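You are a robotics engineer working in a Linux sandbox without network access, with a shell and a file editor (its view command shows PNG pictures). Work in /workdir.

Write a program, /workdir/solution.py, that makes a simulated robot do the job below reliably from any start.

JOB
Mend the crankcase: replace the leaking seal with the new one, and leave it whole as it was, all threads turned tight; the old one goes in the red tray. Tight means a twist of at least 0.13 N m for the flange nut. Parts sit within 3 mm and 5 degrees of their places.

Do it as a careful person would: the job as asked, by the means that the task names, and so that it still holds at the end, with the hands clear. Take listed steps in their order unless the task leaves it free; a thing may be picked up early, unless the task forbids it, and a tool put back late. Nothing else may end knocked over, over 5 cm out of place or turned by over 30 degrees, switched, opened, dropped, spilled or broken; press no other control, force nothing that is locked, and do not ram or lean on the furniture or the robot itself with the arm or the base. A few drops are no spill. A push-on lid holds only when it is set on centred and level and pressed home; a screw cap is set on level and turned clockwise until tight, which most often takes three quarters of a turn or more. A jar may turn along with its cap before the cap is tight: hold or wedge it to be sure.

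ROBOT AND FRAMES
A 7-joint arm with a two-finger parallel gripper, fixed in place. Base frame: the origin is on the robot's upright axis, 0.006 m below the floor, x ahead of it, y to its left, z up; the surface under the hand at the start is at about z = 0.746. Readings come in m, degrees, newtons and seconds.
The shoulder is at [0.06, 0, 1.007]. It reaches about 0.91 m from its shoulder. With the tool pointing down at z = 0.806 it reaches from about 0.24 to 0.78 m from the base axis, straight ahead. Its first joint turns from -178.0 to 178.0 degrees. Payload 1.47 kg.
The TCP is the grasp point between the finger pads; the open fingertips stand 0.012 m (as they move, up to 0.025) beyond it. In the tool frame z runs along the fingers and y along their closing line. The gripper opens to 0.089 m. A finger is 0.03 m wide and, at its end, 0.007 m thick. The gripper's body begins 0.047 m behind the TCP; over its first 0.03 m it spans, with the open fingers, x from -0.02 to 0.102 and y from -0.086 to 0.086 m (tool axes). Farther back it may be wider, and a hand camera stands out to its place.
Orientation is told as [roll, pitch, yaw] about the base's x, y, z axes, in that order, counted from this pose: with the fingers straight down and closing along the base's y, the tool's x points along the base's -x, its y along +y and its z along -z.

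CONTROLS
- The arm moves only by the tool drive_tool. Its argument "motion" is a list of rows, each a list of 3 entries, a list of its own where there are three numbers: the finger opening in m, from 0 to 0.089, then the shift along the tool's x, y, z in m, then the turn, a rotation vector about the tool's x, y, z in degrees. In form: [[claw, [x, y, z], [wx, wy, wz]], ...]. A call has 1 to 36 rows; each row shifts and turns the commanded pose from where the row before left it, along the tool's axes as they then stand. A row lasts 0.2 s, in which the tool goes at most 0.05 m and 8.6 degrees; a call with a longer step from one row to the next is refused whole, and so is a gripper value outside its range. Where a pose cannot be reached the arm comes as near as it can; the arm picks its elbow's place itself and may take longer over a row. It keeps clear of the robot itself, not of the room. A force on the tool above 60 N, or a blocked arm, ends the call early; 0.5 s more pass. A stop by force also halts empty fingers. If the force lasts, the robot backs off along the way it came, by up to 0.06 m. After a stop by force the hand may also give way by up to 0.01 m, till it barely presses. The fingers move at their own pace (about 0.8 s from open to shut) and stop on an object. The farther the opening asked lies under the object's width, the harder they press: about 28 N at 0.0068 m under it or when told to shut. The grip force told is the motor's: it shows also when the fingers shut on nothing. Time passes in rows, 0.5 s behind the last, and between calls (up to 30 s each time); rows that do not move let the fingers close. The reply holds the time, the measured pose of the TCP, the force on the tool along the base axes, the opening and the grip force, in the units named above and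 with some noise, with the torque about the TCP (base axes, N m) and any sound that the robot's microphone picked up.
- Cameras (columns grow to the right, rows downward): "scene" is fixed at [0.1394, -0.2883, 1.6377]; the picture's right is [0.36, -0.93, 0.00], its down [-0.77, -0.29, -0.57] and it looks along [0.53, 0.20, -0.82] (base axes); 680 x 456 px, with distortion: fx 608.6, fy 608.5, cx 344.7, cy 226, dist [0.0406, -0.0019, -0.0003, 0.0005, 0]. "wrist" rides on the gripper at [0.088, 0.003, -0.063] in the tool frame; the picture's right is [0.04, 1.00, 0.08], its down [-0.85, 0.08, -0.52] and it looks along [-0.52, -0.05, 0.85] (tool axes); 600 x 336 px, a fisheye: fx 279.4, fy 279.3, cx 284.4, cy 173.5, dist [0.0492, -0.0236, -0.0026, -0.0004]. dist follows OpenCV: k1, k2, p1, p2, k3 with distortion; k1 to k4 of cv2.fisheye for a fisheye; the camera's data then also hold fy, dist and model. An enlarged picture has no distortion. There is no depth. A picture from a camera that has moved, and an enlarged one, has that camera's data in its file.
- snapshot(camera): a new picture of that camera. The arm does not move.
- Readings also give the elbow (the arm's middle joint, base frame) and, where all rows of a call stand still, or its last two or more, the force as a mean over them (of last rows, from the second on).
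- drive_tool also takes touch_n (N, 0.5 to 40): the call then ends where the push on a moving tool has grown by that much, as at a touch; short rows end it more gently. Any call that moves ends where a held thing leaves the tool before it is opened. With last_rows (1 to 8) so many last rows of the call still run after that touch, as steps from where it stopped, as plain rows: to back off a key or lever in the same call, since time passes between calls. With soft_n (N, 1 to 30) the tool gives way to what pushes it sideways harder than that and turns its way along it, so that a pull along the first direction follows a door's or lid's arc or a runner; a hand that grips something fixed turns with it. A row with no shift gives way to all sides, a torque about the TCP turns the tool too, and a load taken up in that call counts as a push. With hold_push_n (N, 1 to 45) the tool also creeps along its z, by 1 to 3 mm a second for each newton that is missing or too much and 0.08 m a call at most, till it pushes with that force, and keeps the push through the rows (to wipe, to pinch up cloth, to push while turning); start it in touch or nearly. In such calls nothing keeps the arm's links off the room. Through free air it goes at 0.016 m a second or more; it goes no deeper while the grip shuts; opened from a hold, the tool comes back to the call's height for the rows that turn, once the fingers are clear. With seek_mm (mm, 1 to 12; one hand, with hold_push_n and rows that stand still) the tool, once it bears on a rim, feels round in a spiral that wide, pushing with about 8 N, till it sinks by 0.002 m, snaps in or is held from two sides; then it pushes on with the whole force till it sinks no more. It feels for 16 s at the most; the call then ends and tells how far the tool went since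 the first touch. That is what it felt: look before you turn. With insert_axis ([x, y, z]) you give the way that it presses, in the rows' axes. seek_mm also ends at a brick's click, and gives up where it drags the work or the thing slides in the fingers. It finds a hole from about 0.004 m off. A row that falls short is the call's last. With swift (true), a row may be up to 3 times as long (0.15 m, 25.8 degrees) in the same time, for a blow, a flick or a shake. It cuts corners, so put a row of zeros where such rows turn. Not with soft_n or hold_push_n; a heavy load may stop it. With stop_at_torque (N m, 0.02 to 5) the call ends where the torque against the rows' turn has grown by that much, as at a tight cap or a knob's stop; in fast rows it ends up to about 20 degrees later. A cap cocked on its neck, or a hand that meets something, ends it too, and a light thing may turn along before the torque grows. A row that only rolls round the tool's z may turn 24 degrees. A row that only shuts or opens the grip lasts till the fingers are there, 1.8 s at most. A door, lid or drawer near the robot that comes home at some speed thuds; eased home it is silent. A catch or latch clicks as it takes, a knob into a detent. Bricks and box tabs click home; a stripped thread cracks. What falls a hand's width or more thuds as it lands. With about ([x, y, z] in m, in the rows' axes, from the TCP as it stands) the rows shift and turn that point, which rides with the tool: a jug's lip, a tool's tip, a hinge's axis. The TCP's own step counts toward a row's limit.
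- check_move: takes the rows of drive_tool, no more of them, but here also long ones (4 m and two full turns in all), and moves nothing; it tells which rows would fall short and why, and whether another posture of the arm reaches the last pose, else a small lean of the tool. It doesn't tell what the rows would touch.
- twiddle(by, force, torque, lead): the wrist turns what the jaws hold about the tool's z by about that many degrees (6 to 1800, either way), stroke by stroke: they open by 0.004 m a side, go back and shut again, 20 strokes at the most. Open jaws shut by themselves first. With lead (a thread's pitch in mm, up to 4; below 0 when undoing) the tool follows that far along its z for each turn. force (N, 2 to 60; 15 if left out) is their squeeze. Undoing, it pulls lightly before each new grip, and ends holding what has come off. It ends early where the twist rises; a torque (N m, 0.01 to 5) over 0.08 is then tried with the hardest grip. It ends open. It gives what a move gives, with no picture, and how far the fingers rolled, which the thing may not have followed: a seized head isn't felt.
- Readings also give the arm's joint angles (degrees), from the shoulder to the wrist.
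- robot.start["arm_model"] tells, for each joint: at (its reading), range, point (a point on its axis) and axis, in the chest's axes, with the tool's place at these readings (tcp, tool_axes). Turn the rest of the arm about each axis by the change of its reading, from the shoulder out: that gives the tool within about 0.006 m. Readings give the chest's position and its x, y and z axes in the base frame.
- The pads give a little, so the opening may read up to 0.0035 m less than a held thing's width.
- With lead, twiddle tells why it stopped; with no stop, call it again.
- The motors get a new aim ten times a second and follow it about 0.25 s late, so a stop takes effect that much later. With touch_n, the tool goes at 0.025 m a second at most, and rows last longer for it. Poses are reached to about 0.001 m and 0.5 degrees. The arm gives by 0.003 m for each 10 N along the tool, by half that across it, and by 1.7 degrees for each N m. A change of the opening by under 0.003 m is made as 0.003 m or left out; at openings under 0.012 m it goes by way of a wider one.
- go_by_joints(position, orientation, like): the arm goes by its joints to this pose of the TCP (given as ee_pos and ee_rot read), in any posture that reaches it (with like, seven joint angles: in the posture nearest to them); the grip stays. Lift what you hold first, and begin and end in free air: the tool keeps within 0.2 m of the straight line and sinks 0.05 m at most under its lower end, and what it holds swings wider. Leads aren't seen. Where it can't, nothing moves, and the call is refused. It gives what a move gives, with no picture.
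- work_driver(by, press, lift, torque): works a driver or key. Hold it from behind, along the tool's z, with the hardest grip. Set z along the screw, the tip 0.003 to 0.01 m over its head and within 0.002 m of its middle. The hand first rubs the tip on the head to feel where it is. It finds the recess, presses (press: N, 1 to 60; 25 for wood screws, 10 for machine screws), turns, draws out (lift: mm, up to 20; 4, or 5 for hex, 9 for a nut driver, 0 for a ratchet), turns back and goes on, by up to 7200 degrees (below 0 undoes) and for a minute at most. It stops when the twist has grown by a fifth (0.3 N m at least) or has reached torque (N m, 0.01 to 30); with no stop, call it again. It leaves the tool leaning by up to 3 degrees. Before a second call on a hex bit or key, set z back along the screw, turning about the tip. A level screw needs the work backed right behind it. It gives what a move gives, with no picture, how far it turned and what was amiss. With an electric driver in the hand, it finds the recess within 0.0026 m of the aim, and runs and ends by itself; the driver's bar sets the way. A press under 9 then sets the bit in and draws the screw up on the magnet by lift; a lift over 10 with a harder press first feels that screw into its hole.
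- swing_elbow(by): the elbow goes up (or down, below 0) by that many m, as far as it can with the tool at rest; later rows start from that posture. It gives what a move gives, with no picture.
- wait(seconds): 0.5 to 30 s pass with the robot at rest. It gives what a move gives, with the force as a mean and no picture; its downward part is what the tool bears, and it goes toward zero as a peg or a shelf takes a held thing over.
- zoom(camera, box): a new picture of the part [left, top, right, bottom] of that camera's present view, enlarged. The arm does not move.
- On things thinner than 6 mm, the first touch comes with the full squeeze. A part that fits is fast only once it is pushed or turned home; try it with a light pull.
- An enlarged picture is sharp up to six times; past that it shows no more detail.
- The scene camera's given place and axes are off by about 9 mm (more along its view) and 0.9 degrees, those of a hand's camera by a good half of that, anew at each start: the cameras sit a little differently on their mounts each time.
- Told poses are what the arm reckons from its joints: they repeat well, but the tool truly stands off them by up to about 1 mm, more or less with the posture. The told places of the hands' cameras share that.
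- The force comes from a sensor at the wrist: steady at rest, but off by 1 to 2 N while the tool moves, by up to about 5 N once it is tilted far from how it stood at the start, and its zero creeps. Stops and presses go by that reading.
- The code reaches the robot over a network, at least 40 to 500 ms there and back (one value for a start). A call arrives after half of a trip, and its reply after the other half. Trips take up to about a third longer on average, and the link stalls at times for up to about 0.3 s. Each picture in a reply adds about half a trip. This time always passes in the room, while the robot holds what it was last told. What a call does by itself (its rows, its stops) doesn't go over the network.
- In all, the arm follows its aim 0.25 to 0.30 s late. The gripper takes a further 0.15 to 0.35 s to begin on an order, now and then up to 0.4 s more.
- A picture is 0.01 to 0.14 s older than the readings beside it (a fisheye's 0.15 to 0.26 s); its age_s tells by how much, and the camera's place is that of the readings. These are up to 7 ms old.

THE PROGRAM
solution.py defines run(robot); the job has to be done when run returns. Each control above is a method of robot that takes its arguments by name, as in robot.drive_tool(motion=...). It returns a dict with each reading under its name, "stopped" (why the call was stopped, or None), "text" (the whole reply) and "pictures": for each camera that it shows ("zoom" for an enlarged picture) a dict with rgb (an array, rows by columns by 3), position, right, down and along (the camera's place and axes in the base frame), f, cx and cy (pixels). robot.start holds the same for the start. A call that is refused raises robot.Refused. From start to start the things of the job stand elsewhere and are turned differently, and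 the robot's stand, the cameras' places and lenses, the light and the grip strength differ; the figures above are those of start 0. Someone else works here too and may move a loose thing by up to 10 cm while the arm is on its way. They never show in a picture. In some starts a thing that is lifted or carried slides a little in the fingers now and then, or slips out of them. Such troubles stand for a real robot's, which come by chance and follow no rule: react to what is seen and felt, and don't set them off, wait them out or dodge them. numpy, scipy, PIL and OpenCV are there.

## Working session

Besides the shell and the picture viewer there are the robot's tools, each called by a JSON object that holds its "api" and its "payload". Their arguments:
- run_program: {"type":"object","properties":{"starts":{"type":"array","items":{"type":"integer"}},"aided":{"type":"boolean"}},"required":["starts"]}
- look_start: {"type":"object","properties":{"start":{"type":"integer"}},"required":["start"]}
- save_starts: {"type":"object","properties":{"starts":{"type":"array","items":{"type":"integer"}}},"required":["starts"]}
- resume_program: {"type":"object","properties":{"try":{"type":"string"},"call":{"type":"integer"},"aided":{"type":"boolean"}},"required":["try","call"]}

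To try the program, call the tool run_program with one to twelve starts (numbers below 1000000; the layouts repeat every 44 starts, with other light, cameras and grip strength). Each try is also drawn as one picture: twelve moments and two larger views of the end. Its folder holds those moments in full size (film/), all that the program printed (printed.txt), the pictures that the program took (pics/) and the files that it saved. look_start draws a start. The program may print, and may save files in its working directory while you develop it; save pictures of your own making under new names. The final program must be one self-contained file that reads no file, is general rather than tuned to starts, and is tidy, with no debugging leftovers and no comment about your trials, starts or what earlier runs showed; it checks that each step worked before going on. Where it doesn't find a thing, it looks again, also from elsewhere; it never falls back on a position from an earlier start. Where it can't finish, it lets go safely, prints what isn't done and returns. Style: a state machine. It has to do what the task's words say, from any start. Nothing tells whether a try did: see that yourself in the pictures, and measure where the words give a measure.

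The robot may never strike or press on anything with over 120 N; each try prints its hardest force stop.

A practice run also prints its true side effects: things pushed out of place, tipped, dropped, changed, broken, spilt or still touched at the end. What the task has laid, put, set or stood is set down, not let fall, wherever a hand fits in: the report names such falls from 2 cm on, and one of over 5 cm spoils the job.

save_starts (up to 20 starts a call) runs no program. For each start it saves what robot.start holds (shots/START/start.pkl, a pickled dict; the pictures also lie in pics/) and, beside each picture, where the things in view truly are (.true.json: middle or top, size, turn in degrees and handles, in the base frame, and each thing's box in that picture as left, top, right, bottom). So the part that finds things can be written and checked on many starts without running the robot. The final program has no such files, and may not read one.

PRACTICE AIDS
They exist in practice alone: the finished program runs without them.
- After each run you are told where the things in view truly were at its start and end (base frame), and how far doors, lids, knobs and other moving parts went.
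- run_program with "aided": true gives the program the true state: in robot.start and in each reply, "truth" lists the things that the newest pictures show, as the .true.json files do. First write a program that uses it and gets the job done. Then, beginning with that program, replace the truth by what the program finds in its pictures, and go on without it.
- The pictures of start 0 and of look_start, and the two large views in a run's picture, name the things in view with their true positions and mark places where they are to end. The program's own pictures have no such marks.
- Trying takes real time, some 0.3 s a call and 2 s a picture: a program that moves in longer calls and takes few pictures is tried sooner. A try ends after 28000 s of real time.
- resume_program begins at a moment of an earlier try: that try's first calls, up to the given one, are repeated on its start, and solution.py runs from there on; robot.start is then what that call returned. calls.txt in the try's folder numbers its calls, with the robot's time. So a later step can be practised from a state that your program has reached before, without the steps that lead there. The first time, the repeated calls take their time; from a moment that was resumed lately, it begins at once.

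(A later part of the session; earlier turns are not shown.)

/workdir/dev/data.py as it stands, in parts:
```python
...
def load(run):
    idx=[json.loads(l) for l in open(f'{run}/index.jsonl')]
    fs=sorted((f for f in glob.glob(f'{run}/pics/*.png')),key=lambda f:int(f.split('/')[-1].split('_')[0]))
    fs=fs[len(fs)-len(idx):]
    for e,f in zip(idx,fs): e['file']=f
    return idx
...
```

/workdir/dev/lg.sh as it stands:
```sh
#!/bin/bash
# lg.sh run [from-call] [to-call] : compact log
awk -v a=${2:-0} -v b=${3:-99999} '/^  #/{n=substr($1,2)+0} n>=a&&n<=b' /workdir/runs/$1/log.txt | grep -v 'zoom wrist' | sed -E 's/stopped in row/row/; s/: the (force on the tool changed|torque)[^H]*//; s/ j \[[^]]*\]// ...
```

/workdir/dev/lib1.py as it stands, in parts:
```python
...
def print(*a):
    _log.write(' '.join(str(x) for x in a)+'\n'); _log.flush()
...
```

```bash
cd /workdir && python3 - <<'EOF'
import glob,json,numpy as np
R=[]
for d in glob.glob('shots/*'):
    ts=[]
    for f in glob.glob(d+'/pics/*.true.json'):
        x=json.load(open(f)); ts+= x if isinstance(x,list) else x.get('things',x)
    for t in ts: t.setdefault('centre',t.get('top'))
    r=lambda n: max([round(float(np.hypot(t['centre'][0]-0.06,t['centre'][1])),3) for t in ts if t['name']==n]or[0])
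    z=[t['centre'][2] for t in ts if t['name']=='flange nut'][0]
    R.append((r('flange nut'),int(d.split('/')[1]),r('splash shield'),z,r('new seal'),r('red tray')))
for x in sorted(R)[::-1][:10]: print(x)
print(sorted((x[4],x[1]) for x in R)[-8:],sorted((x[5],x[1]) for x in R)[-8:], min(x[3] for x in R),max(x[3] for x in R))
EOF
```

```text
(0.716, 36, 0.632, 0.823, 0.672, 0.706)
(0.705, 31, 0.616, 0.845, 0.669, 0.715)
(0.702, 17, 0.614, 0.842, 0.464, 0.694)
(0.699, 43, 0.609, 0.834, 0.809, 0.686)
(0.697, 14, 0.615, 0.842, 0.773, 0.683)
(0.695, 41, 0.611, 0.841, 0.5, 0.732)
(0.692, 42, 0.607, 0.835, 0.501, 0.689)
(0.69, 30, 0.605, 0.836, 0.786, 0.694)
(0.685, 24, 0.593, 0.833, 0.739, 0.741)
(0.683, 37, 0.592, 0.829, 0.613, 0.73)
[(0.735, 20), (0.739, 18), (0.739, 24), (0.75, 22), (0.773, 14), (0.773, 33), (0.786, 30), (0.809, 43)] [(0.699, 5), (0.706, 36), (0.715, 31), (0.73, 37), (0.732, 41), (0.741, 24), (0.756, 11), (0.764, 27)] 0.823 0.85
```

```bash
cd /workdir; f(){ dev/lg.sh 025_start60 $1 $2 | sed -E 's/\] \[[^]]*\] F/] F/' | cut -c1-140; echo; }; f 171 178;  f 202 205; f 209 212; f 279 285; f 315 322; f 337 342
```

```text
 #171 t650 5 {'touch': 12} [589.8,21.1,862.5] F [0.4,0.4,0.7] T 0.01 w 18.4 23.1
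STATE PARK spacer PARK call 171 t 650.5
 #172 t654 21 [411.0,217.6,905.8] F [1.0,0.5,0.3] T 0.01 w 9.2 0.0 STOP row 14: the held thing left the tool; the commanded pose is now the 
TROUBLE the part slipped out of the fingers
STATE RECOVER spacer PARK call 172 t 654.1
 #173 t656 2 [410.6,217.6,905.6] F [0.6,0.5,0.8] T 0.01 w 30.0 0.1
 #174 t657 3 [410.6,217.6,905.6] F [0.6,0.4,0.9] T 0.0 w 30.0 0.1
STATE LOCATE spacer PARK call 174 t 656.9
 #175 t664 31 [411.4,217.3,787.9] F [0.7,0.5,0.9] T 0.01 w 30.4 0.0
 match spacer score [0.87] guess [411.1,217.4,731.6] -> ([418.8,204.5,731.6],-105.3,0) true [419.0,205.0] foot 0.731 tilt 0 yaw -69.0
STATE LOCATE spacer PARK call 176 t 664.2
 #177 t666 3 [418.6,204.5,787.9] F [0.4,0.9,0.8] T 0.0 w 30.4 0.1
 match spacer score [0.89] guess [418.8,204.5,731.6] -> ([418.9,204.8,731.6],-105.3,0) true [419.0,205.0] foot 0.731 tilt 0 yaw -69.0
STATE NEXT_STEP spacer PARK call 178 t 666.3
STATE LOCATE pump PARK call 178 t 666.3

 #202 t723 22 [336.1,201.9,780.3] F [0.3,0.9,0.8] T 0.01 w 54.0 27.6
 held splash shield score [0.92] d ([-0.0,-0.14,-0.07],[-0.2,-0.7,0.0]) [336.0,201.4,750.1] true [336.0,202.0] foot 0.749 tilt 0 yaw -75.0
 #204 t726 16 {'touch': 3.5} [336.0,201.7,769.6] F [0.6,0.9,0.9] T 0.01 w 54.0 27.7 STOP row 8
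TROUBLE the splash shield did not come down level with its spot
STATE RECOVER splash shield PARK call 204 t 726.3
STATE PARK splash shield PARK call 204 t 726.3
 #205 t730 12 [357.0,289.1,780.2] F [0.3,0.8,0.9] T 0.01 w 54.0 27.6

 #209 t737 4 [357.0,288.9,798.3] F [0.3,0.8,0.7] T 0.0 w 69.2 0.1
STATE LOCATE splash shield PARK call 209 t 736.8
 #210 t740 12 [357.5,288.8,798.3] F [0.2,0.8,0.8] T 0.01 w 69.2 0.1
 match splash shield score [0.93] guess [357.4,289.0,731.6] -> ([357.3,288.7,731.6],15.1,0) true [357.0,289.0] foot 0.731 tilt 0 yaw -75.0
STATE NEXT_STEP splash shield PARK call 211 t 740.3
STATE LOCATE leaking seal DISCARD call 211 t 740.3
 #212 t746 21 [617.4,104.2,897.7] F [0.3,0.7,0.8] T 0.01 w 50.8 0.0

 #279 t883 3 [518.4,-180.8,851.6] F [2.2,-0.1,0.9] T 0.09 w 61.2 7.0
STATE FIT pump FIT call 279 t 882.9
 #280 t884 23 [519.1,-181.3,855.5] F [0.2,0.7,0.8] T 0.01 w 50.0 0.0 STOP row 1: the held thing left the tool; the commanded pose is now the
TROUBLE the part slipped out of the fingers
STATE RECOVER pump FIT call 280 t 884.0
 #281 t886 2 [519.2,-181.2,855.5] F [0.3,0.7,0.7] T 0.01 w 88.0 0.0
 #282 t887 3 [519.6,-180.9,871.0] F [0.3,0.5,0.8] T 0.01 w 88.0 0.1
STATE LOCATE pump FIT call 282 t 887.0
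 #283 t888 3 [519.8,-181.0,871.0] F [0.2,0.7,1.0] T 0.02 w 88.0 0.2
 match pump score [0.93] guess [532.0,-177.3,731.6] -> ([529.6,-177.5,731.6],16.1,0) true [550.0,-172.0] foot 0.731 tilt 0 yaw -74.0
STATE GRIP pump FIT call 284 t 888.4
 #285 t891 3 [517.2,-180.6,871.1] F [0.4,0.8,0.8] T 0.02 w 88.0 0.1

 #315 t958 27 [402.2,-52.3,788.0] F [0.2,0.8,0.9] T 0.01 w 30.4 0.1
 match spacer score [0.86] guess [402.3,-52.7,731.6] -> ([402.5,-52.5,731.6],120.2,0) true [402.0,-52.0] foot 0.731 tilt 0 yaw -93.0
STATE GRIP spacer FIT call 316 t 958.0
 #317 t960 3 [402.1,-52.4,788.2] F [0.0,0.8,0.7] T 0.01 w 30.4 0.1
 #318 t963 7 {'touch': 7} [402.6,-52.3,756.3] F [0.3,0.7,1.3] T 0.01 w 30.4 0.0 STOP row 7
TROUBLE the fingers met something on the way to the spacer
STATE RECOVER spacer FIT call 318 t 962.7
 #319 t964 2 [402.4,-52.2,756.3] F [0.1,0.9,1.2] T 0.01 w 30.4 0.0
 #320 t965 4 [402.5,-52.4,786.5] F [0.1,1.0,0.8] T 0.0 w 30.4 0.1
STATE LOCATE spacer FIT call 320 t 965.3
 #321 t967 3 [402.5,-52.9,786.9] F [0.0,0.9,0.7] T 0.0 w 30.4 0.1
 match spacer score [0.86] guess [402.5,-52.5,731.6] -> ([402.7,-52.7,731.6],120.2,0) true [402.0,-52.0] foot 0.731 tilt 0 yaw -93.0
STATE GRIP spacer FIT call 322 t 967.0

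 #337 t1001 29 [401.7,154.3,787.9] F [0.2,0.9,0.9] T 0.01 w 30.4 0.0
 match spacer score [0.02] guess [401.6,154.2,731.6] -> None true [338.0,221.0] foot 0.731 tilt 0 yaw -77.0
STATE SEARCH spacer FIT call 338 t 1000.9
 #339 t1004 10 [347.2,118.1,906.6] F [-1.1,-0.4,0.8] T -0.01 w 88.4 0.0
 anywhere spacer [(0.94,[338.0,220.0,732.0]),(0.45,[340.0,217.0,732.0]),(0.24,[333.0,223.0,732.0])] true [338.0,221.0] foot 0.731 tilt 0 yaw
STATE LOCATE spacer FIT call 340 t 1004.0
 #341 t1010 19 [338.0,220.1,788.2] F [-0.1,0.9,1.0] T 0.0 w 30.8 0.0
 match spacer score [0.9] guess [337.8,220.1,731.6] -> ([337.5,220.4,731.6],0.0,0) true [338.0,221.0] foot 0.731 tilt 0 yaw -77.0
STATE GRIP spacer FIT call 342 t 1010.3
```

```bash
cd /workdir && wc -l src/*.py && cat src/00_head.py src/10_geometry.py src/20_sizes.py
```

```text
   11 src/00_head.py
   87 src/10_geometry.py
   76 src/20_sizes.py
  217 src/30_view.py
   80 src/35_models.py
   94 src/40_spot.py
  177 src/50_arm.py
  155 src/60_bench.py
   70 src/65_match.py
  515 src/80_repair.py
 1482 total
"""Replace the crankcase's leaking seal and build the crankcase up again."""
from dataclasses import dataclass
from enum import Enum, auto
from functools import lru_cache

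import cv2
import numpy as np
from scipy import ndimage
from scipy.optimize import least_squares
from scipy.spatial.transform import Rotation

# ---------------------------------------------------------------- geometry

MM = 0.001
UP = np.array([0.0, 0.0, 1.0])
FINGERS_DOWN = np.diag([-1.0, 1.0, -1.0])


def wrap(angle, period=360.0):
    return (angle + period / 2) % period - period / 2


def heading(angle):
    return np.array([np.cos(np.radians(angle)), np.sin(np.radians(angle)), 0.0])


def bearing(vector):
    return float(np.degrees(np.arctan2(vector[1], vector[0])))


def flat_distance(a, b):
    return float(np.hypot(a[0] - b[0], a[1] - b[1]))


def box_distance(points, low, high):
    return np.maximum(low - points[..., :2], points[..., :2] - high).max(-1)


def at_height(point, z):
    return np.array([point[0], point[1], z])


def turn(vector):
    """Rotation matrix of a rotation vector in degrees."""
    return Rotation.from_rotvec(vector, degrees=True).as_matrix()


def turn_vector(matrix):
    return Rotation.from_matrix(matrix).as_rotvec(degrees=True)


def hand_axes(side, lean=0.0):
    """Tool axes with the camera toward the bearing `side` and the fingers leaning that way."""
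    return turn(heading(side - 90) * lean) @ turn(UP * (side + 180)) @ FINGERS_DOWN


class Pose:
    """A place `p` and axes `R`."""

    def __init__(self, p, R=None):
        self.p = np.array(p, float)
        self.R = np.eye(3) if R is None else R

    def __matmul__(self, other):
        return Pose(self.p + self.R @ other.p, self.R @ other.R)

    def inverse(self):
        return Pose(-self.R.T @ self.p, self.R.T)

    def outer(self, points):
        return np.asarray(points) @ self.R.T + self.p

    def inner(self, points):
        return (np.asarray(points) - self.p) @ self.R

    def shifted(self, shift):
        return Pose(self.p + shift, self.R)

    def at(self, z):
        return Pose(at_height(self.p, z), self.R)

    def nudged(self, step, axes=np.eye(3)):
        """Shifted by step[:3] (mm) and turned on the spot by step[3:] (degrees), in `axes`."""
        return Pose(self.p + axes @ step[:3] * MM, turn(axes @ step[3:]) @ self.R)

    @property
    def yaw(self):
        return bearing(self.R[:, 0])

    @property
    def tilt(self):
        return float(np.degrees(np.arccos(np.clip(self.R[2, 2], -1, 1))))


def upright(point, yaw=0.0):
    return Pose(point, turn(UP * yaw))


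# ---------------------------------------------------------------- the hand's shape and reach

WIDEST = 0.089
SHOULDER = np.array([0.06, 0.0, 1.007])
ARM_LENGTH, HAND_LENGTH, WRIST_OFFSET, WRIST_RANGE = 0.635, 0.2467, 0.076, 160


def outward(point):
    """The bearing of a point from the shoulder."""
    return bearing(point - SHOULDER)


def toward(point, nearest, farthest, z):
    """The point at height z, moved along the line from the shoulder till it is within these distances."""
    return at_height(SHOULDER + heading(outward(point)) * np.clip(flat_distance(point, SHOULDER), nearest, farthest), z)


def tip_reach(width):
    """How far the fingertips stand beyond the TCP at this opening."""
    return float(np.interp(width / MM, [0, 12, 20, 35, 50, 70, 89],
                           [23.4, 24.2, 24.4, 23.7, 21.9, 17.7, 11.5])) * MM


def finger_boxes(width):
    """Boxes in the tool frame round both fingers and their links."""
    tip, half = tip_reach(width), width / 2
    for side in (-1, 1):
        for depth, thickness, front, back in ((16, 8, -0.5, 42), (11, 16, 7, 42), (17, 50, 36, 90)):
            near, far = sorted([side * (half + 0.3 * MM), side * (half + thickness * MM)])
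            yield (np.array([-depth * MM, near, tip - back * MM]),
                   np.array([depth * MM, far, tip - front * MM]))


def hand_points(width):
    """Points in the tool frame on the fingers, links, palm and camera, and on its line of sight."""
    tip, half = tip_reach(width) / MM, width / MM / 2
    knuckle = 60 + 0.6 * half
    sections = [(15, half, tip), (15, half + 7, tip), (10, half + 13, tip - 10), (12, half + 17, tip - 36),
                (16, (half + 17 + knuckle) / 2, -30), (16, knuckle, -48), (22, 30, -47), (22, 10, -47),
                (35, 50, -100), (75, 25, -130), (45, 45, -220)]
    points = [(x, side * y, z) for depth, y, z in sections for side in (-1, 1) for x in np.linspace(-depth, depth, 5)]
    points += [(x, y, z) for x, z in ((70, -55), (88, -47), (104, -47), (112, -80)) for y in (-20, 0, 24)]
    points += [(88 * part, 0, tip - (63 + tip) * part) for part in (0.3, 0.5, 0.7)]
    return np.array(points) * MM


def wrist_angles(tool):
    """The tool's lean as a rotation vector, and the camera's bearing within half a turn of outward."""
    axis = np.cross(-UP, tool.R[:, 2])
    lean = axis / (np.linalg.norm(axis) + 1e-12) * np.degrees(np.arctan2(np.linalg.norm(axis), -tool.R[2, 2]))
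    return lean, outward(tool.p) + wrap(bearing(turn(-lean) @ tool.R[:, 0]) - outward(tool.p))


def blend(start, goal, fraction):
    """A tool pose on the straight way; the wrist turns the way round that keeps it off its stop."""
    (lean, side), (last_lean, last_side) = wrist_angles(start), wrist_angles(goal)
    return Pose(start.p + fraction * (goal.p - start.p),
                turn(lean + fraction * (last_lean - lean)) @ hand_axes(side + fraction * (last_side - side)))


def way(start, goal, step, eased=True):
    """Tool poses from start to goal, one for each row of a move."""
    (lean, side), (last_lean, last_side) = wrist_angles(start), wrist_angles(goal)
    angle = np.linalg.norm(last_lean - lean) + abs(last_side - side)
    count = max(np.linalg.norm(goal.p - start.p) / step, angle / 8) * (1.5 if eased else 1)
    fractions = np.linspace(0, 1, int(count) + 2)[1:]
    return [blend(start, goal, f * f * (3 - 2 * f) if eased else f) for f in fractions]


def in_reach(tool):
    span = tool.p - HAND_LENGTH * tool.R[:, 2] - SHOULDER
    along = span @ tool.R[:, 2]
    length = np.hypot(np.sqrt(span @ span - along ** 2) - WRIST_OFFSET, along)
    return 0.17 < length < ARM_LENGTH and abs(wrist_angles(tool)[1] - outward(tool.p)) < WRIST_RANGE
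```

```bash
cd /workdir && cat src/50_arm.py src/60_bench.py
```

```text
# ---------------------------------------------------------------- the arm and its cameras

STILL = [0.0, 0.0, 0.0]


class Trouble(Exception):
    """A step did not go as it should."""


class Arm:
    """Drives the arm, and keeps its latest readings and the pose it was last told to take."""

    def __init__(self, robot):
        self.robot = robot
        self.heard = ""
        self.read(robot.start)
        self.aim, self.claw = self.pose, min(self.width, WIDEST)

    def read(self, reply):
        axes = Rotation.from_euler("xyz", reply["ee_rot"], degrees=True).as_matrix()
        self.pose = Pose(reply["ee_pos"], axes @ FINGERS_DOWN)
        self.force = np.array(reply["contact_force"])
        self.twist = reply["ft_torque"][2]
        self.width = reply["width"]
        self.heard += str(reply.get("heard") or "")
        return reply.get("stopped")

    def drive(self, rows, **stops):
        """Run the rows; returns why they were cut short, or None."""
        for first in range(0, len(rows), 36):
            stopped = self.read(self.robot.drive_tool(motion=rows[first:first + 36], **stops))
            if stopped and "left the tool" in stopped:
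                self.aim = self.pose
                raise Trouble("the part slipped out of the fingers")
            if stopped:
                return stopped
        return None

    def follow(self, poses, **stops):
        steps = [a.inverse() @ b for a, b in zip([self.aim] + poses, poses)]
        stopped = self.drive([[self.claw, step.p.round(7).tolist(), turn_vector(step.R).round(5).tolist()]
                              for step in steps], **stops)
        self.aim = poses[-1]
        return stopped

    def move(self, *goals):
        """Go through free air by way of the goals and come to rest; what is left over trims the next move."""
        poses = []
        for start, goal in zip((self.aim, *goals), goals):
            poses += way(start, goal, 0.04) + [goal]
        stopped = self.follow(poses + [goals[-1]])
        if stopped or np.linalg.norm(self.pose.p - self.aim.p) > 0.008:
            self.aim = self.pose
            raise Trouble(f"the arm did not get there ({stopped or 'out of reach'})")
        self.aim = blend(self.aim, self.pose, 0.4)

    def align(self, goal):
        """Go to the goal, and again while the readings show the hand to be off it."""
        for _ in range(3):
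            self.move(goal)
            if flat_distance(self.pose.p, goal.p) < 0.55 * MM and abs(wrap(self.pose.yaw - goal.yaw)) < 0.25:
                break

    def feel(self, goal, force, step=2 * MM):
        """Go slowly up or down to the goal; returns True if the push grew by `force` on the way."""
        start = self.aim
        stopped = self.follow(way(start, goal, step, eased=False), touch_n=force)
        if stopped:
            self.aim = blend(start, goal, np.clip((self.pose.p - start.p)[2] / (goal.p - start.p)[2], 0, 1))
        return bool(stopped)

    def unfold(self, goal):
        """Go to the goal by the joints, into the posture with the elbow up."""
        angles = Rotation.from_matrix(goal.R @ FINGERS_DOWN).as_euler("xyz", degrees=True)
        stopped = self.read(self.robot.go_by_joints(
            position=goal.p.tolist(), orientation=angles.tolist(),
            like=[outward(goal.p), 20, 0, 100, 0, 80, outward(goal.p) - wrist_angles(goal)[1]]))
        self.aim = self.pose if stopped else goal
        if stopped:
            raise Trouble(f"the arm did not get there ({stopped})")
        self.move(goal)

    def grip(self, width):
        self.claw = float(np.clip(width, 0, WIDEST))
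        self.drive([[self.claw, STILL, STILL]] * 2)

    def roll(self, angle, step=20, **stops):
        """Turn clockwise about the tool's axis; returns True if a stop ended it."""
        count = int(np.ceil(abs(angle) / step)) or 1
        stopped = self.drive([[self.claw, STILL, [0, 0, angle / count]]] * count, **stops)
        if stopped:
            angle = wrap(self.aim.yaw - self.pose.yaw)
        self.aim = self.aim @ Pose(STILL, turn(UP * angle))
        return bool(stopped)

    def strokes(self, angle, opening, climbs):
        """For each climb: open, swing back rising by it, shut as before and turn clockwise by `angle`.

        Returns True if it ended early because the thing has become hard to turn.
        """
        slack, shut, opened = self.twist, [self.claw, STILL, STILL], [opening, STILL, STILL]
        for first in range(0, len(climbs), 3):
            rows = []
            for climb in climbs[first:first + 3]:
                rows += [opened] + [[opening, [0, 0, -climb / 3], [0, 0, -angle / 3]]] * 3 + [opened]
                rows += [shut] + [[self.claw, STILL, [0, 0, angle / 3]]] * 3 + [shut]
                self.aim = self.aim.shifted(UP * climb)
            stopped = self.drive(rows)
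            if stopped:
                self.aim = self.pose
                raise Trouble(f"turning was cut short ({stopped})")
            if (self.twist - slack) * np.sign(angle) > 0.07:
                return True
        return False


class Eyes:
    """Takes pictures, and keeps how the hand's camera truly sits on the hand."""

    def __init__(self, robot, arm):
        self.robot, self.arm = robot, arm
        self.lens = robot.snapshot(camera="wrist")["pictures"]["wrist"]
        self.mount = self.told_mount = arm.pose.inverse() @ told_pose(self.lens)

    def from_hand(self, picture):
        tool = told_pose(picture) @ self.told_mount.inverse()
        return View(picture, tool @ self.mount, tool, self.arm.width)

    def overhead(self, place, side, lean=20):
        """The tool pose that brings the camera to the place; at the usual lean it looks about straight down."""
        axes = hand_axes(side, lean)
        return Pose(place - axes @ self.mount.p, axes)

    def scene(self):
        return View(self.robot.snapshot(camera="scene")["pictures"]["scene"])

    def wide(self):
        return self.from_hand(self.robot.snapshot(camera="wrist")["pictures"]["wrist"])

    def close_up(self, points, margin):
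        """An enlarged picture of the points and a margin round them."""
        view = View(self.lens, self.arm.pose @ self.mount)
        size = np.array(view.rgb.shape[1::-1])
        pixels = view.project(points)
        half = np.ptp(pixels, axis=0).max() / 2 + margin / MM * view.pixels_per_mm(points.mean(0))
        half = np.clip(half, 50, size[1] / 2)
        middle = np.clip((pixels.min(0) + pixels.max(0)) / 2, half, size - half)
        box = np.concatenate([middle - half, middle + half]).round(1).tolist()
        return self.from_hand(self.robot.zoom(camera="wrist", box=box)["pictures"]["zoom"])

    def calibrate(self, sightings, case, top):
        """Fit the camera's mount and the crankcase's pose and scale together; returns the latter two.

        A sighting is (view, point as seen, that point on the nominal crankcase); `top` is the
        height at which the pump's top was felt.
        """
        rays = np.array([view.pose.inner(seen) for view, seen, _ in sightings])
        rays /= np.linalg.norm(rays, axis=1, keepdims=True)
        doubts = np.array([6, 6, 6, 0.4, 0.4, 0.4, 30, 30, 2, 4])

        def unpack(values):
            scale = 1 + values[9] / 100
            pose = case.nudged(np.array([*values[6:8], 0, 0, 0, values[8]]))
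            return self.told_mount.nudged(values[:6]), pose.at(top - PUMP_TOP * scale), scale

        def misses(values):
            mount, pose, scale = unpack(values)
            points = [(view.tool @ mount).inner(pose.outer(point * scale)) for view, _, point in sightings]
            return np.concatenate([np.cross(points, rays).ravel() / (0.2 * MM), values / doubts])

        fit = least_squares(misses, np.zeros(10))
        if np.abs(fit.fun).max() > 6:
            raise Trouble("the views of the crankcase do not agree")
        self.mount, case, scale = unpack(fit.x)
        return case, scale


# ---------------------------------------------------------------- what is known of the bench

class Part:
    """One loose part: where it belongs, where it was last seen, and how it lies in the hand."""

    def __init__(self, kind, case, scale, stud=None):
        self.kind, self.scale, self.name = kind, scale, kind.name
        self.outline, self.bulk = kind.outline.scaled(scale), kind.bulk * scale
        self.width, self.pinch = kind.width * scale, kind.pinch * scale
        self.opening = min(WIDEST, self.width + kind.gap)
        self.height = self.bulk[:, 3].max()
        self.radius = (np.hypot(self.bulk[:, 0], self.bulk[:, 1]) + self.bulk[:, 2]).max()
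        place = np.zeros(3) if stud is None else heading(stud) * STUD_CIRCLE
        self.seat = case @ upright((place + UP * kind.seat) * scale, stud or 0)
        self.side = self.seat.yaw + kind.sides[0]
        self.post_top = case.p[2] + kind.post[1] * scale
        self.posts = [(case.outer((heading(angle) * out + UP * top) * scale), radius * scale + 0.2 * MM)
                      for angle, out, (radius, top) in [(0, 0, SHAFT)] + [(a, STUD_CIRCLE, STUD) for a in STUD_BEARINGS]]
        self.pose = self.seat
        self.hold = None
        self.fast = self.square = True
        self.thread = 0.0                # how far a nut has been screwed up from its seat

    def on_post(self, pose=None):
        pose = pose or self.pose
        return flat_distance(pose.p, self.seat.p) < 5 * MM and pose.p[2] < self.post_top + 2.5 * MM

    @property
    def squeeze(self):
        return 2.5 * MM if self.kind.soft and not self.on_post() else self.kind.squeeze

    def outline_in(self, view, pose):
        """Its outline as the fingers squash it, with the shaft and the studs that hide some of it."""
        outline, posts = self.outline, list(self.outline.posts)
        if self.on_post(pose):
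            posts += [(*pose.inner(tip)[:2], radius, 0, pose.inner(tip)[2]) for tip, radius in self.posts]
        squash = min(1, view.width / self.width) if self.kind.soft else 1
        return Outline([(outline.points * [1, squash, 1], outline.tangents, outline.facing)], posts)

    def surface(self):
        """Points round its bulk, in its own frame."""
        return np.array([heading(angle) * radius + (x, y, z) for x, y, radius, top in self.bulk
                         for z in (0, top) for angle in range(0, 360, 30)])

    def grasp(self, side, lean=0.0, floor=-np.inf):
        """The tool pose that pinches it with the camera toward `side`, the fingertips clear of `floor`."""
        axes = hand_axes(side, lean)
        pinch = self.pose.outer(self.pinch)
        aside = np.clip(-20 * MM * axes[2, 0], -8 * MM, 8 * MM)
        room = pinch[2] - floor - 1.2 * MM - (15 * MM - abs(aside)) * abs(axes[2, 0])
        bite = min(self.kind.bite, room / -axes[2, 2])
        return Pose(pinch - axes @ [aside, 0, tip_reach(self.width) - bite], axes)


class Bench:
    """The crankcase and what stands round it; tells where the hand and the parts have room."""

    def __init__(self, case, scale):
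        self.case, self.scale, self.table = case, scale, case.p[2]
        self.nuts, self.spacers = ([Part(kind, case, scale, stud) for stud in STUD_BEARINGS] for kind in (NUT, SPACER))
        self.pump, self.shield, self.old_seal, self.new_seal = (
            Part(kind, case, scale) for kind in (PUMP, SHIELD, OLD_SEAL, NEW_SEAL))
        self.new_seal.pose, self.new_seal.fast = None, False
        self.parts = [*self.nuts, *self.spacers, self.pump, self.shield, self.old_seal, self.new_seal]
        self.leaflet = self.tray = self.tray_size = None
        self.bare = np.ones(PLAN.shape[:2], bool)

    def standing(self, without=None):
        return [part for part in self.parts if part.pose and not part.hold and part is not without]

    def in_tray(self, points, margin=0.0):
        return box_distance(self.tray.inner(points), -self.tray_size / 2, self.tray_size / 2) < -margin

    def ground(self, points):
        """The points let down on the table, the tray's floor, the crankcase's plate or its casting."""
        local = self.case.inner(points) / self.scale
        tops = np.maximum(PLATE_TOP * (box_distance(local, *PLATE) < 0),
                          np.interp(np.linalg.norm(local[..., :2], axis=-1), *DOME.T, right=0)) * self.scale
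        if self.tray:
            tops = np.maximum(tops, TRAY_FLOOR * self.in_tray(points))
        return points + (self.table + tops - points[..., 2])[..., None] * UP

    def heights(self, points, margin, without=None):
        """How high the known things stand within `margin` of each point."""
        tops = PLATE_TOP * self.scale * (box_distance(self.case.inner(points), *PLATE * self.scale) < margin)
        if self.tray:
            outside = box_distance(self.tray.inner(points), -self.tray_size / 2, self.tray_size / 2)
            tops = np.maximum(tops, TRAY_RIM * (abs(outside + 2 * MM) < margin + 2 * MM))
        if self.leaflet:
            local = self.leaflet.inner(points)
            slope = np.clip((local[..., 0] + 2 * margin) / LEAFLET_DEPTH, 0, 1) * LEAFLET_HEIGHT
            near = box_distance(local, np.zeros(2), np.array([2 * LEAFLET_DEPTH, LEAFLET_WIDTH])) < 2 * margin
            tops = np.maximum(tops, slope * near)
        tops = tops + self.table
        bulks = [(self.case, CASTING_BULK * self.scale)] + [(part.pose, part.bulk) for part in self.standing(without)]
        for pose, bulk in bulks:
            for x, y, radius, top in bulk:
                ends = pose.outer([[x, y, 0], [x, y, top]])
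                tilted = np.sin(np.radians(pose.tilt))
                near = np.linalg.norm((points - ends.mean(0))[..., :2], axis=-1) < radius + margin + tilted * top / 2
                tops = np.maximum(tops, near * (ends[:, 2].max() + tilted * radius))
        return tops

    def clearance(self, points, margin, without=None):
        return float((points[..., 2] - self.heights(points, margin, without)).min())

    def roomiest(self, choices, part):
        """Of (cost, tool pose) pairs, the pose in reach that is cheapest and leaves the hand most room."""
        hand, rated = hand_points(part.opening), []
        for cost, tool in choices:
            if in_reach(tool) and in_reach(tool.at(self.table + 0.19)):
                points = tool.outer(hand)
                low = points[(points[:, 2] < self.table + 0.03)]
                cost += abs(wrist_angles(tool)[1] - outward(tool.p)) / 180
                cost += 3 * (~self.bare[plan_cell(low)]).sum() / (len(low) + 1)
                for margin, penalty in ((0.5 * MM, 50), (3 * MM, 6), (7 * MM, 2), (15 * MM, 1)):
                    overlap = -self.clearance(points, margin, part)
                    cost += penalty * (1 + overlap / 0.02) * (overlap > 0)
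                rated.append((cost, tool))
        if not rated:
            raise Trouble(f"the {part.name} or its place is out of reach")
        return min(rated, key=lambda pair: pair[0])[1]

    def grasp(self, part):
        """The tool pose that takes the part; a seal that is tilted on the shaft is pinched so as to level it."""
        if part.on_post():
            if part.kind.soft and part.pose.tilt > 3:
                return part.grasp(part.side + wrap(bearing(part.pose.R[:, 2]) + 90 - part.side, 180))
            period = part.kind.period
            turned = wrap(part.pose.yaw + part.kind.sides[0] - part.side, period) if period else 0
            return part.grasp(part.side + turned)
        floor = part.pose.outer(part.surface())[:, 2].min()
        return self.roomiest([(4 * (lean != 0) + abs(lean) / 30, part.grasp(part.pose.yaw + side, lean, floor))
                              for side in part.kind.sides for lean in (0, 12, 24, 36, -15)], part)

    def free_spot(self, part):
        """A spot of bare table in easy reach, with room round it for the part and the hand."""
        near = toward(self.case.p, 0.42, 0.42, 0)
        room = ndimage.distance_transform_edt(self.bare) * CELL + 0.01
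        room = np.minimum(room, box_distance(self.case.inner(PLAN), *PLATE * self.scale) - 0.01)
        for other in self.standing(part):
            place = self.free_spot(other) if other is self.pump and other.on_post() else other.pose.p
            extra = 0.02 * (PUMP in (other.kind, part.kind))
            room = np.minimum(room, np.linalg.norm((PLAN - place)[..., :2], axis=-1) - other.radius - extra)
        if self.tray:
            room = np.minimum(room, box_distance(self.tray.inner(PLAN), -self.tray_size / 2, self.tray_size / 2))
        out = np.linalg.norm((PLAN - SHOULDER)[..., :2], axis=-1)
        cost = np.linalg.norm((PLAN - near)[..., :2], axis=-1) + 20 * np.maximum(0, part.radius + 0.045 - room)
        cost += 10 * np.maximum(0, abs(out - 0.48) - 0.14) + 10 * np.maximum(0, 0.3 + part.radius - PLAN @ self.case.R[:, 0])
        cell = np.unravel_index(cost.argmin(), cost.shape)
        if room[cell] < part.radius + 0.015:
            raise Trouble(f"there is no room on the bench for the {part.name}")
        return at_height(PLAN[cell], self.table)
```

```bash
cd /workdir && sed -n 1,330p src/80_repair.py
```

```text
# ---------------------------------------------------------------- the job

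TABLE_GUESS = 0.746
STROKE = 60
STROKE_LEAD = THREAD_LEAD * STROKE / 360
TIGHT, TIGHTEN_TO = 0.15, 0.19
HARDEST_PUSH = 50
MOST_TROUBLES, MOST_STATES = 8, 60       # in one step of the plan


class State(Enum):
    FIND_CRANKCASE = auto()
    MEASURE = auto()
    SURVEY = auto()
    NEXT_STEP = auto()
    LOCATE = auto()
    SEARCH = auto()
    GRIP = auto()
    UNSCREW = auto()
    LIFT = auto()
    PARK = auto()
    DISCARD = auto()
    FIT = auto()
    PRESS = auto()
    SCREW = auto()
    RECOVER = auto()
    GIVE_UP = auto()
    WITHDRAW = auto()
    DONE = auto()


class Repair:
    """The state machine. Each state is the method of its name and returns the next state.

    A step of the plan takes one part to its goal. LOCATE looks at that part before and after
    everything that is done to it, and picks the next state from where it is seen to be.
    """

    def __init__(self, robot):
        self.robot = robot
        self.arm = Arm(robot)
        self.eyes = Eyes(robot, self.arm)
        self.state = State.FIND_CRANKCASE
        self.label = self.bench = self.part = self.goal = None
        self.plan, self.troubles = [], []
        self.visited = []

    def run(self):
        while self.state is not State.DONE:
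            self.state = self.step()

    def step(self):
        self.visited.append(self.state)
        try:
            return getattr(self, self.state.name.lower())()
        except (Trouble, self.robot.Refused, ValueError, cv2.error) as trouble:
            self.troubles.append(str(trouble))
            return {State.GIVE_UP: State.WITHDRAW, State.WITHDRAW: State.DONE}.get(self.state, State.RECOVER)

    # ------------------------------------------------------------ getting to know the bench

    def find_crankcase(self):
        """Spot it from where the hand is, else from other places over the bench; confirm it by its label."""
        arm, eyes = self.arm, self.eyes
        for angle in (None, 0, -45, -90, 45):
            if angle is not None:
                arm.unfold(Pose(SHOULDER + heading(angle) * 0.4, hand_axes(angle + 150)).at(TABLE_GUESS + 0.37))
            for rough in filter(None, [best(spot_crankcase(view, TABLE_GUESS), 0.62)
                                       for view in (eyes.wide(), eyes.scene())]):
                label = rough.shifted(UP * LABEL_HEIGHT)
                tool = eyes.overhead(label.outer([0.02, 0, 0.2]), label.yaw)
                if in_reach(tool):
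                    arm.unfold(tool)
                    view = eyes.close_up(label.outer(LABEL.points), 0.07)
                    self.label = match_label(view, label, 0.07, range(-10, 11, 5))
                    if self.label:
                        return State.MEASURE
        raise Trouble("the crankcase was not found")

    def measure(self):
        """Look at the label and the nuts from several sides and feel the pump's top, to calibrate on them."""
        arm, eyes = self.arm, self.eyes
        label, sightings = self.label.at(TABLE_GUESS + LABEL_HEIGHT), []
        arm.claw = 0.0
        for side, place in ((0, (-35, 45, 95)), (0, (-35, -45, 95)), (-120, (0, 0, 65)), (120, (0, 0, 65)),
                            (0, (0, 0, 65))):
            arm.move(Pose(label.outer(np.array(place) * MM), hand_axes(label.yaw + side)))
            view = eyes.close_up(self.label.outer(LABEL.points), 0.022)
            seen = match_label(view, self.label, 0.028)
            if not seen:
                raise Trouble("the pump's label was not seen")
            sightings.append((view, seen.p, UP * LABEL_HEIGHT))
        arm.move(Pose(np.mean([seen for _, seen, _ in sightings[2:]], 0), arm.aim.R).at(label.p[2] + 0.05))
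        if not arm.feel(arm.aim.shifted(-UP * 0.07), 4):
            raise Trouble("the pump's top was not felt")
        top = arm.pose.p[2] - tip_reach(arm.width)
        arm.move(arm.aim.shifted(UP * 0.02))

        self.bench = Bench(*eyes.calibrate(sightings, label, top))
        for nut in sorted(self.bench.nuts, key=lambda nut: wrap(nut.side - label.yaw)):
            crown = self.bench.case.inner(nut.seat.p + UP * nut.height) / nut.scale
            for way_round in (1, -1):
                self.travel(self.above(nut.grasp(self.stroke_end(nut, way_round)), nut).shifted(UP * 0.01), nut.opening)
                view = eyes.close_up(nut.seat.outer(nut.outline.points), 8 * MM)
                seen = match(view, nut, nut.seat, 8 * MM)
                if not seen:
                    raise Trouble("one of the nuts was not seen")
                sightings.append((view, seen.p + UP * nut.height, crown))
        self.bench = Bench(*eyes.calibrate(sightings, label, top))
        return State.SURVEY

    def survey(self):
        """Look round from above for the leaflet, the tray, the new seal and bare table; make the plan."""
        bench = self.bench
        views = list(self.look_round(bench.case.p))
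        bench.bare = spot_bare_table(views, bench.case)
        bench.leaflet = best((spot_leaflet(view, bench.case) for view in views), 0.3)
        for view in views:
            self.note_tray(view)
        blue = best((strength - flat_distance(point, bench.case.p), point)
                    for view in views for strength, point in spot_blue(view, bench.table))
        bench.new_seal.pose = upright(bench.ground(bench.free_spot(bench.new_seal) if blue is None else blue))
        covers = [*bench.nuts, *bench.spacers, bench.pump, bench.shield]
        self.plan = [(part, State.PARK) for part in covers] + [(bench.old_seal, State.DISCARD)]
        self.plan += [(part, State.FIT) for part in (bench.new_seal, *covers[::-1])]
        return State.NEXT_STEP

    def look_round(self, point):
        """Wide pictures from above the point, to its sides."""
        place = toward(point, 0.35, 0.53, self.bench.table + 0.39)
        for side, lean in ((-90, 0), (0, 20), (90, 0)):
            self.travel(self.eyes.overhead(place, outward(place) + side, lean), WIDEST)
            yield self.eyes.wide()

    def note_tray(self, view):
        """Take the tray's place from the picture if it shows one near the crankcase."""
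        for pose, size in spot_trays(view, self.bench.table):
            if flat_distance(pose.p, self.bench.case.p) < 0.5:
                self.bench.tray, self.bench.tray_size = pose, size
                return True
        return False

    # ------------------------------------------------------------ moving about and looking

    def travel(self, goal, opening=None):
        """Go up, over everything on the way, and down to the goal."""
        arm, bench = self.arm, self.bench
        load = [hand_points(arm.claw), hand_points(opening or arm.claw)]
        load = np.concatenate(load + [part.hold.outer(part.surface()) for part in bench.parts if part.hold])
        direct = np.array([pose.outer(load) for pose in way(arm.aim, goal, 0.01, eased=False)])
        if np.linalg.norm((direct[-1] - arm.aim.outer(load))[:, :2], axis=1).max() < 0.02:
            z = max(arm.aim.p[2], goal.p[2])
        else:
            swept = np.array([pose.outer(load) for pose in way(arm.aim.at(0), goal.at(0), 0.01, eased=False)])
            z = max(0.015 - bench.clearance(swept, 0.012), bench.table + 0.06 - swept[..., 2].min())
        corners = [pose.at(z) for pose in (arm.aim, goal) if pose.p[2] < z - MM]
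        arm.claw = opening or arm.claw
        arm.move(*corners, goal)

    def above(self, tool, part):
        """The tool pose raised till the fingertips are clear of the part and of its post."""
        top = part.pose.outer(part.surface())[:, 2].max()
        top = max(top, part.post_top) + 0.012 if part.on_post() else top + 0.025
        return tool.shifted(UP * (top - tool.outer(hand_points(part.opening))[:, 2].min()))

    def look_at(self, part, reach):
        """Go above where the part is thought to be, ready to grip; returns its pose as seen, or None."""
        self.travel(self.above(self.bench.grasp(part), part), part.opening)
        view = self.eyes.close_up(part.pose.outer(part.outline.points), reach)
        return match(view, part, part.pose, reach)

    def look_in_hand(self):
        """See how the held part lies in the fingers; returns how far it has slid."""
        part = self.part
        points = part.hold.outer(part.outline.points)
        seen = match_held(self.eyes.close_up(self.arm.pose.outer(points), 7 * MM), part)
        if not seen:
            raise Trouble(f"the {part.name} is no longer seen in the fingers")
        slide = np.linalg.norm(seen.outer(part.outline.points) - points, axis=1).mean()
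        if slide > 0.9 * MM or part.kind is PUMP:
            part.hold = seen
        return slide

    def holding(self):
        """Whether the fingers are still kept apart by the part they took."""
        return bool(self.part and self.part.hold) and self.arm.width > self.arm.claw + 0.15 * self.part.squeeze

    def let_go(self, room=None):
        """Open the fingers, note where the part is left, and rise clear of it."""
        arm, part = self.arm, self.part
        if part.hold:
            pose, part.hold = arm.pose @ part.hold, None
            part.pose = upright(pose.p if part.on_post(pose) else self.bench.ground(pose.p), pose.yaw)
        arm.grip(part.width + room if room else part.opening)
        arm.move(arm.aim.at(max(arm.aim.p[2], self.above(arm.aim, part).p[2])))

    # ------------------------------------------------------------ choosing what to do

    def next_step(self):
        self.troubles, self.visited = [], []
        if not self.plan:
            print("Done: the new seal is in, the crankcase is whole and tight, the old seal is in the tray.")
            return State.WITHDRAW
        self.part, self.goal = self.plan.pop(0)
        return State.LOCATE

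    def locate(self):
        part = self.part
        if len(self.visited) > MOST_STATES:
            self.troubles.append(f"the {part.name} does not stay where it is put")
            return State.GIVE_UP
        seen = self.look_at(part, 4 * MM if part.on_post() else 15 * MM)
        if not seen:
            return State.SEARCH
        moved = flat_distance(seen.p, part.pose.p)
        part.pose = seen
        if moved > 4 * MM:
            return State.LOCATE
        if self.goal is State.FIT and part.on_post():
            off = np.linalg.norm(seen.p - part.seat.p)
            if part.kind is NUT and not part.fast:
                return State.SCREW
            if part.kind is NEW_SEAL and not part.fast and off < 6 * MM:
                return State.PRESS
            if off < 2 * MM and seen.tilt < 3:
                return State.NEXT_STEP
        if self.goal is State.PARK and not part.on_post():
            return State.NEXT_STEP
        if self.goal is State.DISCARD and not part.on_post():
            self.arm.move(self.arm.aim.at(self.bench.table + 0.16))
            if self.note_tray(self.eyes.wide()) and self.bench.in_tray(part.pose.p, 0.012):
                return State.NEXT_STEP
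        return State.GRIP

    def search(self):
        """Look for a part that is not where it was left: along its post, then from above in wider circles."""
        bench, eyes, part = self.bench, self.eyes, self.part
        lost = part.pose.p
        if flat_distance(lost, part.seat.p) < 0.02:
            part.pose = part.seat
            self.travel(self.above(bench.grasp(part), part).shifted(UP * 0.02), part.opening)
            seen = match_on_post(eyes.close_up(part.seat.outer(part.surface()), part.post_top - part.seat.p[2]), part)
            if seen:
                part.pose = seen
                return State.LOCATE
        step = 3 * MM if part.kind is PUMP else 1.5 * MM
        for offset in [STILL] + [heading(angle) * out for out in (0.1, 0.22) for angle in range(0, 360, 60)]:
            middle = bench.ground(lost + offset)
            place = at_height(middle, bench.table + 0.26 + part.height)
            tools = [eyes.overhead(place - heading(outward(place)) * back, outward(place) + side, lean)
                     for back, side, lean in ((0, 0, 20), (0, 140, 20), (0.1, 0, 40), (0.2, 0, 55))]
            for tool in [tool for tool in tools if in_reach(tool)][:1]:
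                self.travel(tool, WIDEST)
                places = bench.ground(middle + grid(0.115, step))
                for other in bench.standing(part):
                    places = places[np.linalg.norm(places - other.pose.p, axis=1) > 8 * MM]
                seen = best(match_anywhere(eyes.close_up(places, part.radius), part, places, step), GOOD_FIT)
                if seen:
                    part.pose = seen
                    return State.LOCATE
        raise Trouble(f"the {part.name} was not found")

    # ------------------------------------------------------------ taking a part

    def close_on(self, part):
        """Go down round the part from above it and shut the fingers."""
        arm, grasp = self.arm, self.bench.grasp(part)
        self.travel(self.above(grasp, part), part.opening)
        if arm.feel(grasp, 7, 5 * MM):
            raise Trouble(f"the fingers met something on the way to the {part.name}")
        arm.grip(part.width - part.squeeze)
        if not -3.5 * MM < arm.width - part.width < 2 * MM:
            raise Trouble(f"the fingers did not shut on the {part.name}")

    def grip(self):
        arm, part = self.arm, self.part
        self.close_on(part)
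        side = wrist_angles(arm.aim)[1]
        guess = upright(part.pose.p, side - part.kind.sides[0])
        view = self.eyes.close_up(guess.outer(part.outline.points), 6 * MM)
        seen = match(view, part, guess, 3 * MM)
        if not seen:
            raise Trouble(f"the {part.name} was not seen between the fingers")
        part.pose, part.hold = seen, view.tool.inverse() @ seen
        part.square = np.linalg.norm(wrist_angles(arm.aim)[0]) < 2
        if part.on_post() and part.fast and self.goal is not State.FIT:
            part.seat = upright(seen.p, seen.yaw if part.kind is PUMP else part.seat.yaw)
        part.fast = False
        return State.UNSCREW if part.kind is NUT and part.on_post() else State.LIFT

    def stroke_end(self, nut, way_round):
        """The camera's bearing at the end of a stroke: clockwise for 1, the other way for -1."""
        most = WRIST_RANGE - STROKE / 2
        middle = wrap(nut.side - outward(nut.seat.p))
        middle += np.clip(np.clip(middle, -most, most) - middle, -15, 15)
        return outward(nut.seat.p) + middle - way_round * STROKE / 2

    def unscrew(self):
        """Undo the nut by strokes that keep the hand off the pump, till a light pull lifts it."""
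        arm, nut = self.arm, self.part
        flats, lead = arm.width, STROKE_LEAD * nut.scale
        arm.roll(wrist_angles(arm.aim)[1] - self.stroke_end(nut, -1), 10)
        length = max([SHORTEST_THREAD] + [other.thread - 2 * lead for other in self.bench.nuts if not other.on_post()])
        count = max(1, int((length - nut.thread) / lead))
        for _ in range(14):
            arm.strokes(-STROKE, nut.opening, [lead] * count)
            turning = arm.aim
            nut.thread += count * lead
            if arm.width > flats + 0.7 * MM:
                self.let_go()
                return State.LOCATE
            if not arm.feel(turning.shifted(UP * 5 * MM), 5) and self.holding():
                return State.LIFT
            arm.move(turning)
            count = 2
        raise Trouble("the nut does not come off")

    def lift(self):
        arm, part = self.arm, self.part
        if part.on_post():
            rise = part.post_top + 6 * MM - (arm.aim @ part.hold).p[2]
            if arm.feel(arm.aim.shifted(UP * rise), 40 if part.kind.post is SHAFT else 12, 5 * MM):
                raise Trouble(f"the {part.name} does not come off")
        else:
            arm.move(arm.aim.shifted(UP * 0.012))
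        return self.goal if part.square or self.goal is not State.FIT else State.PARK

    # ------------------------------------------------------------ putting it down

    def resting(self, axes, spot):
```

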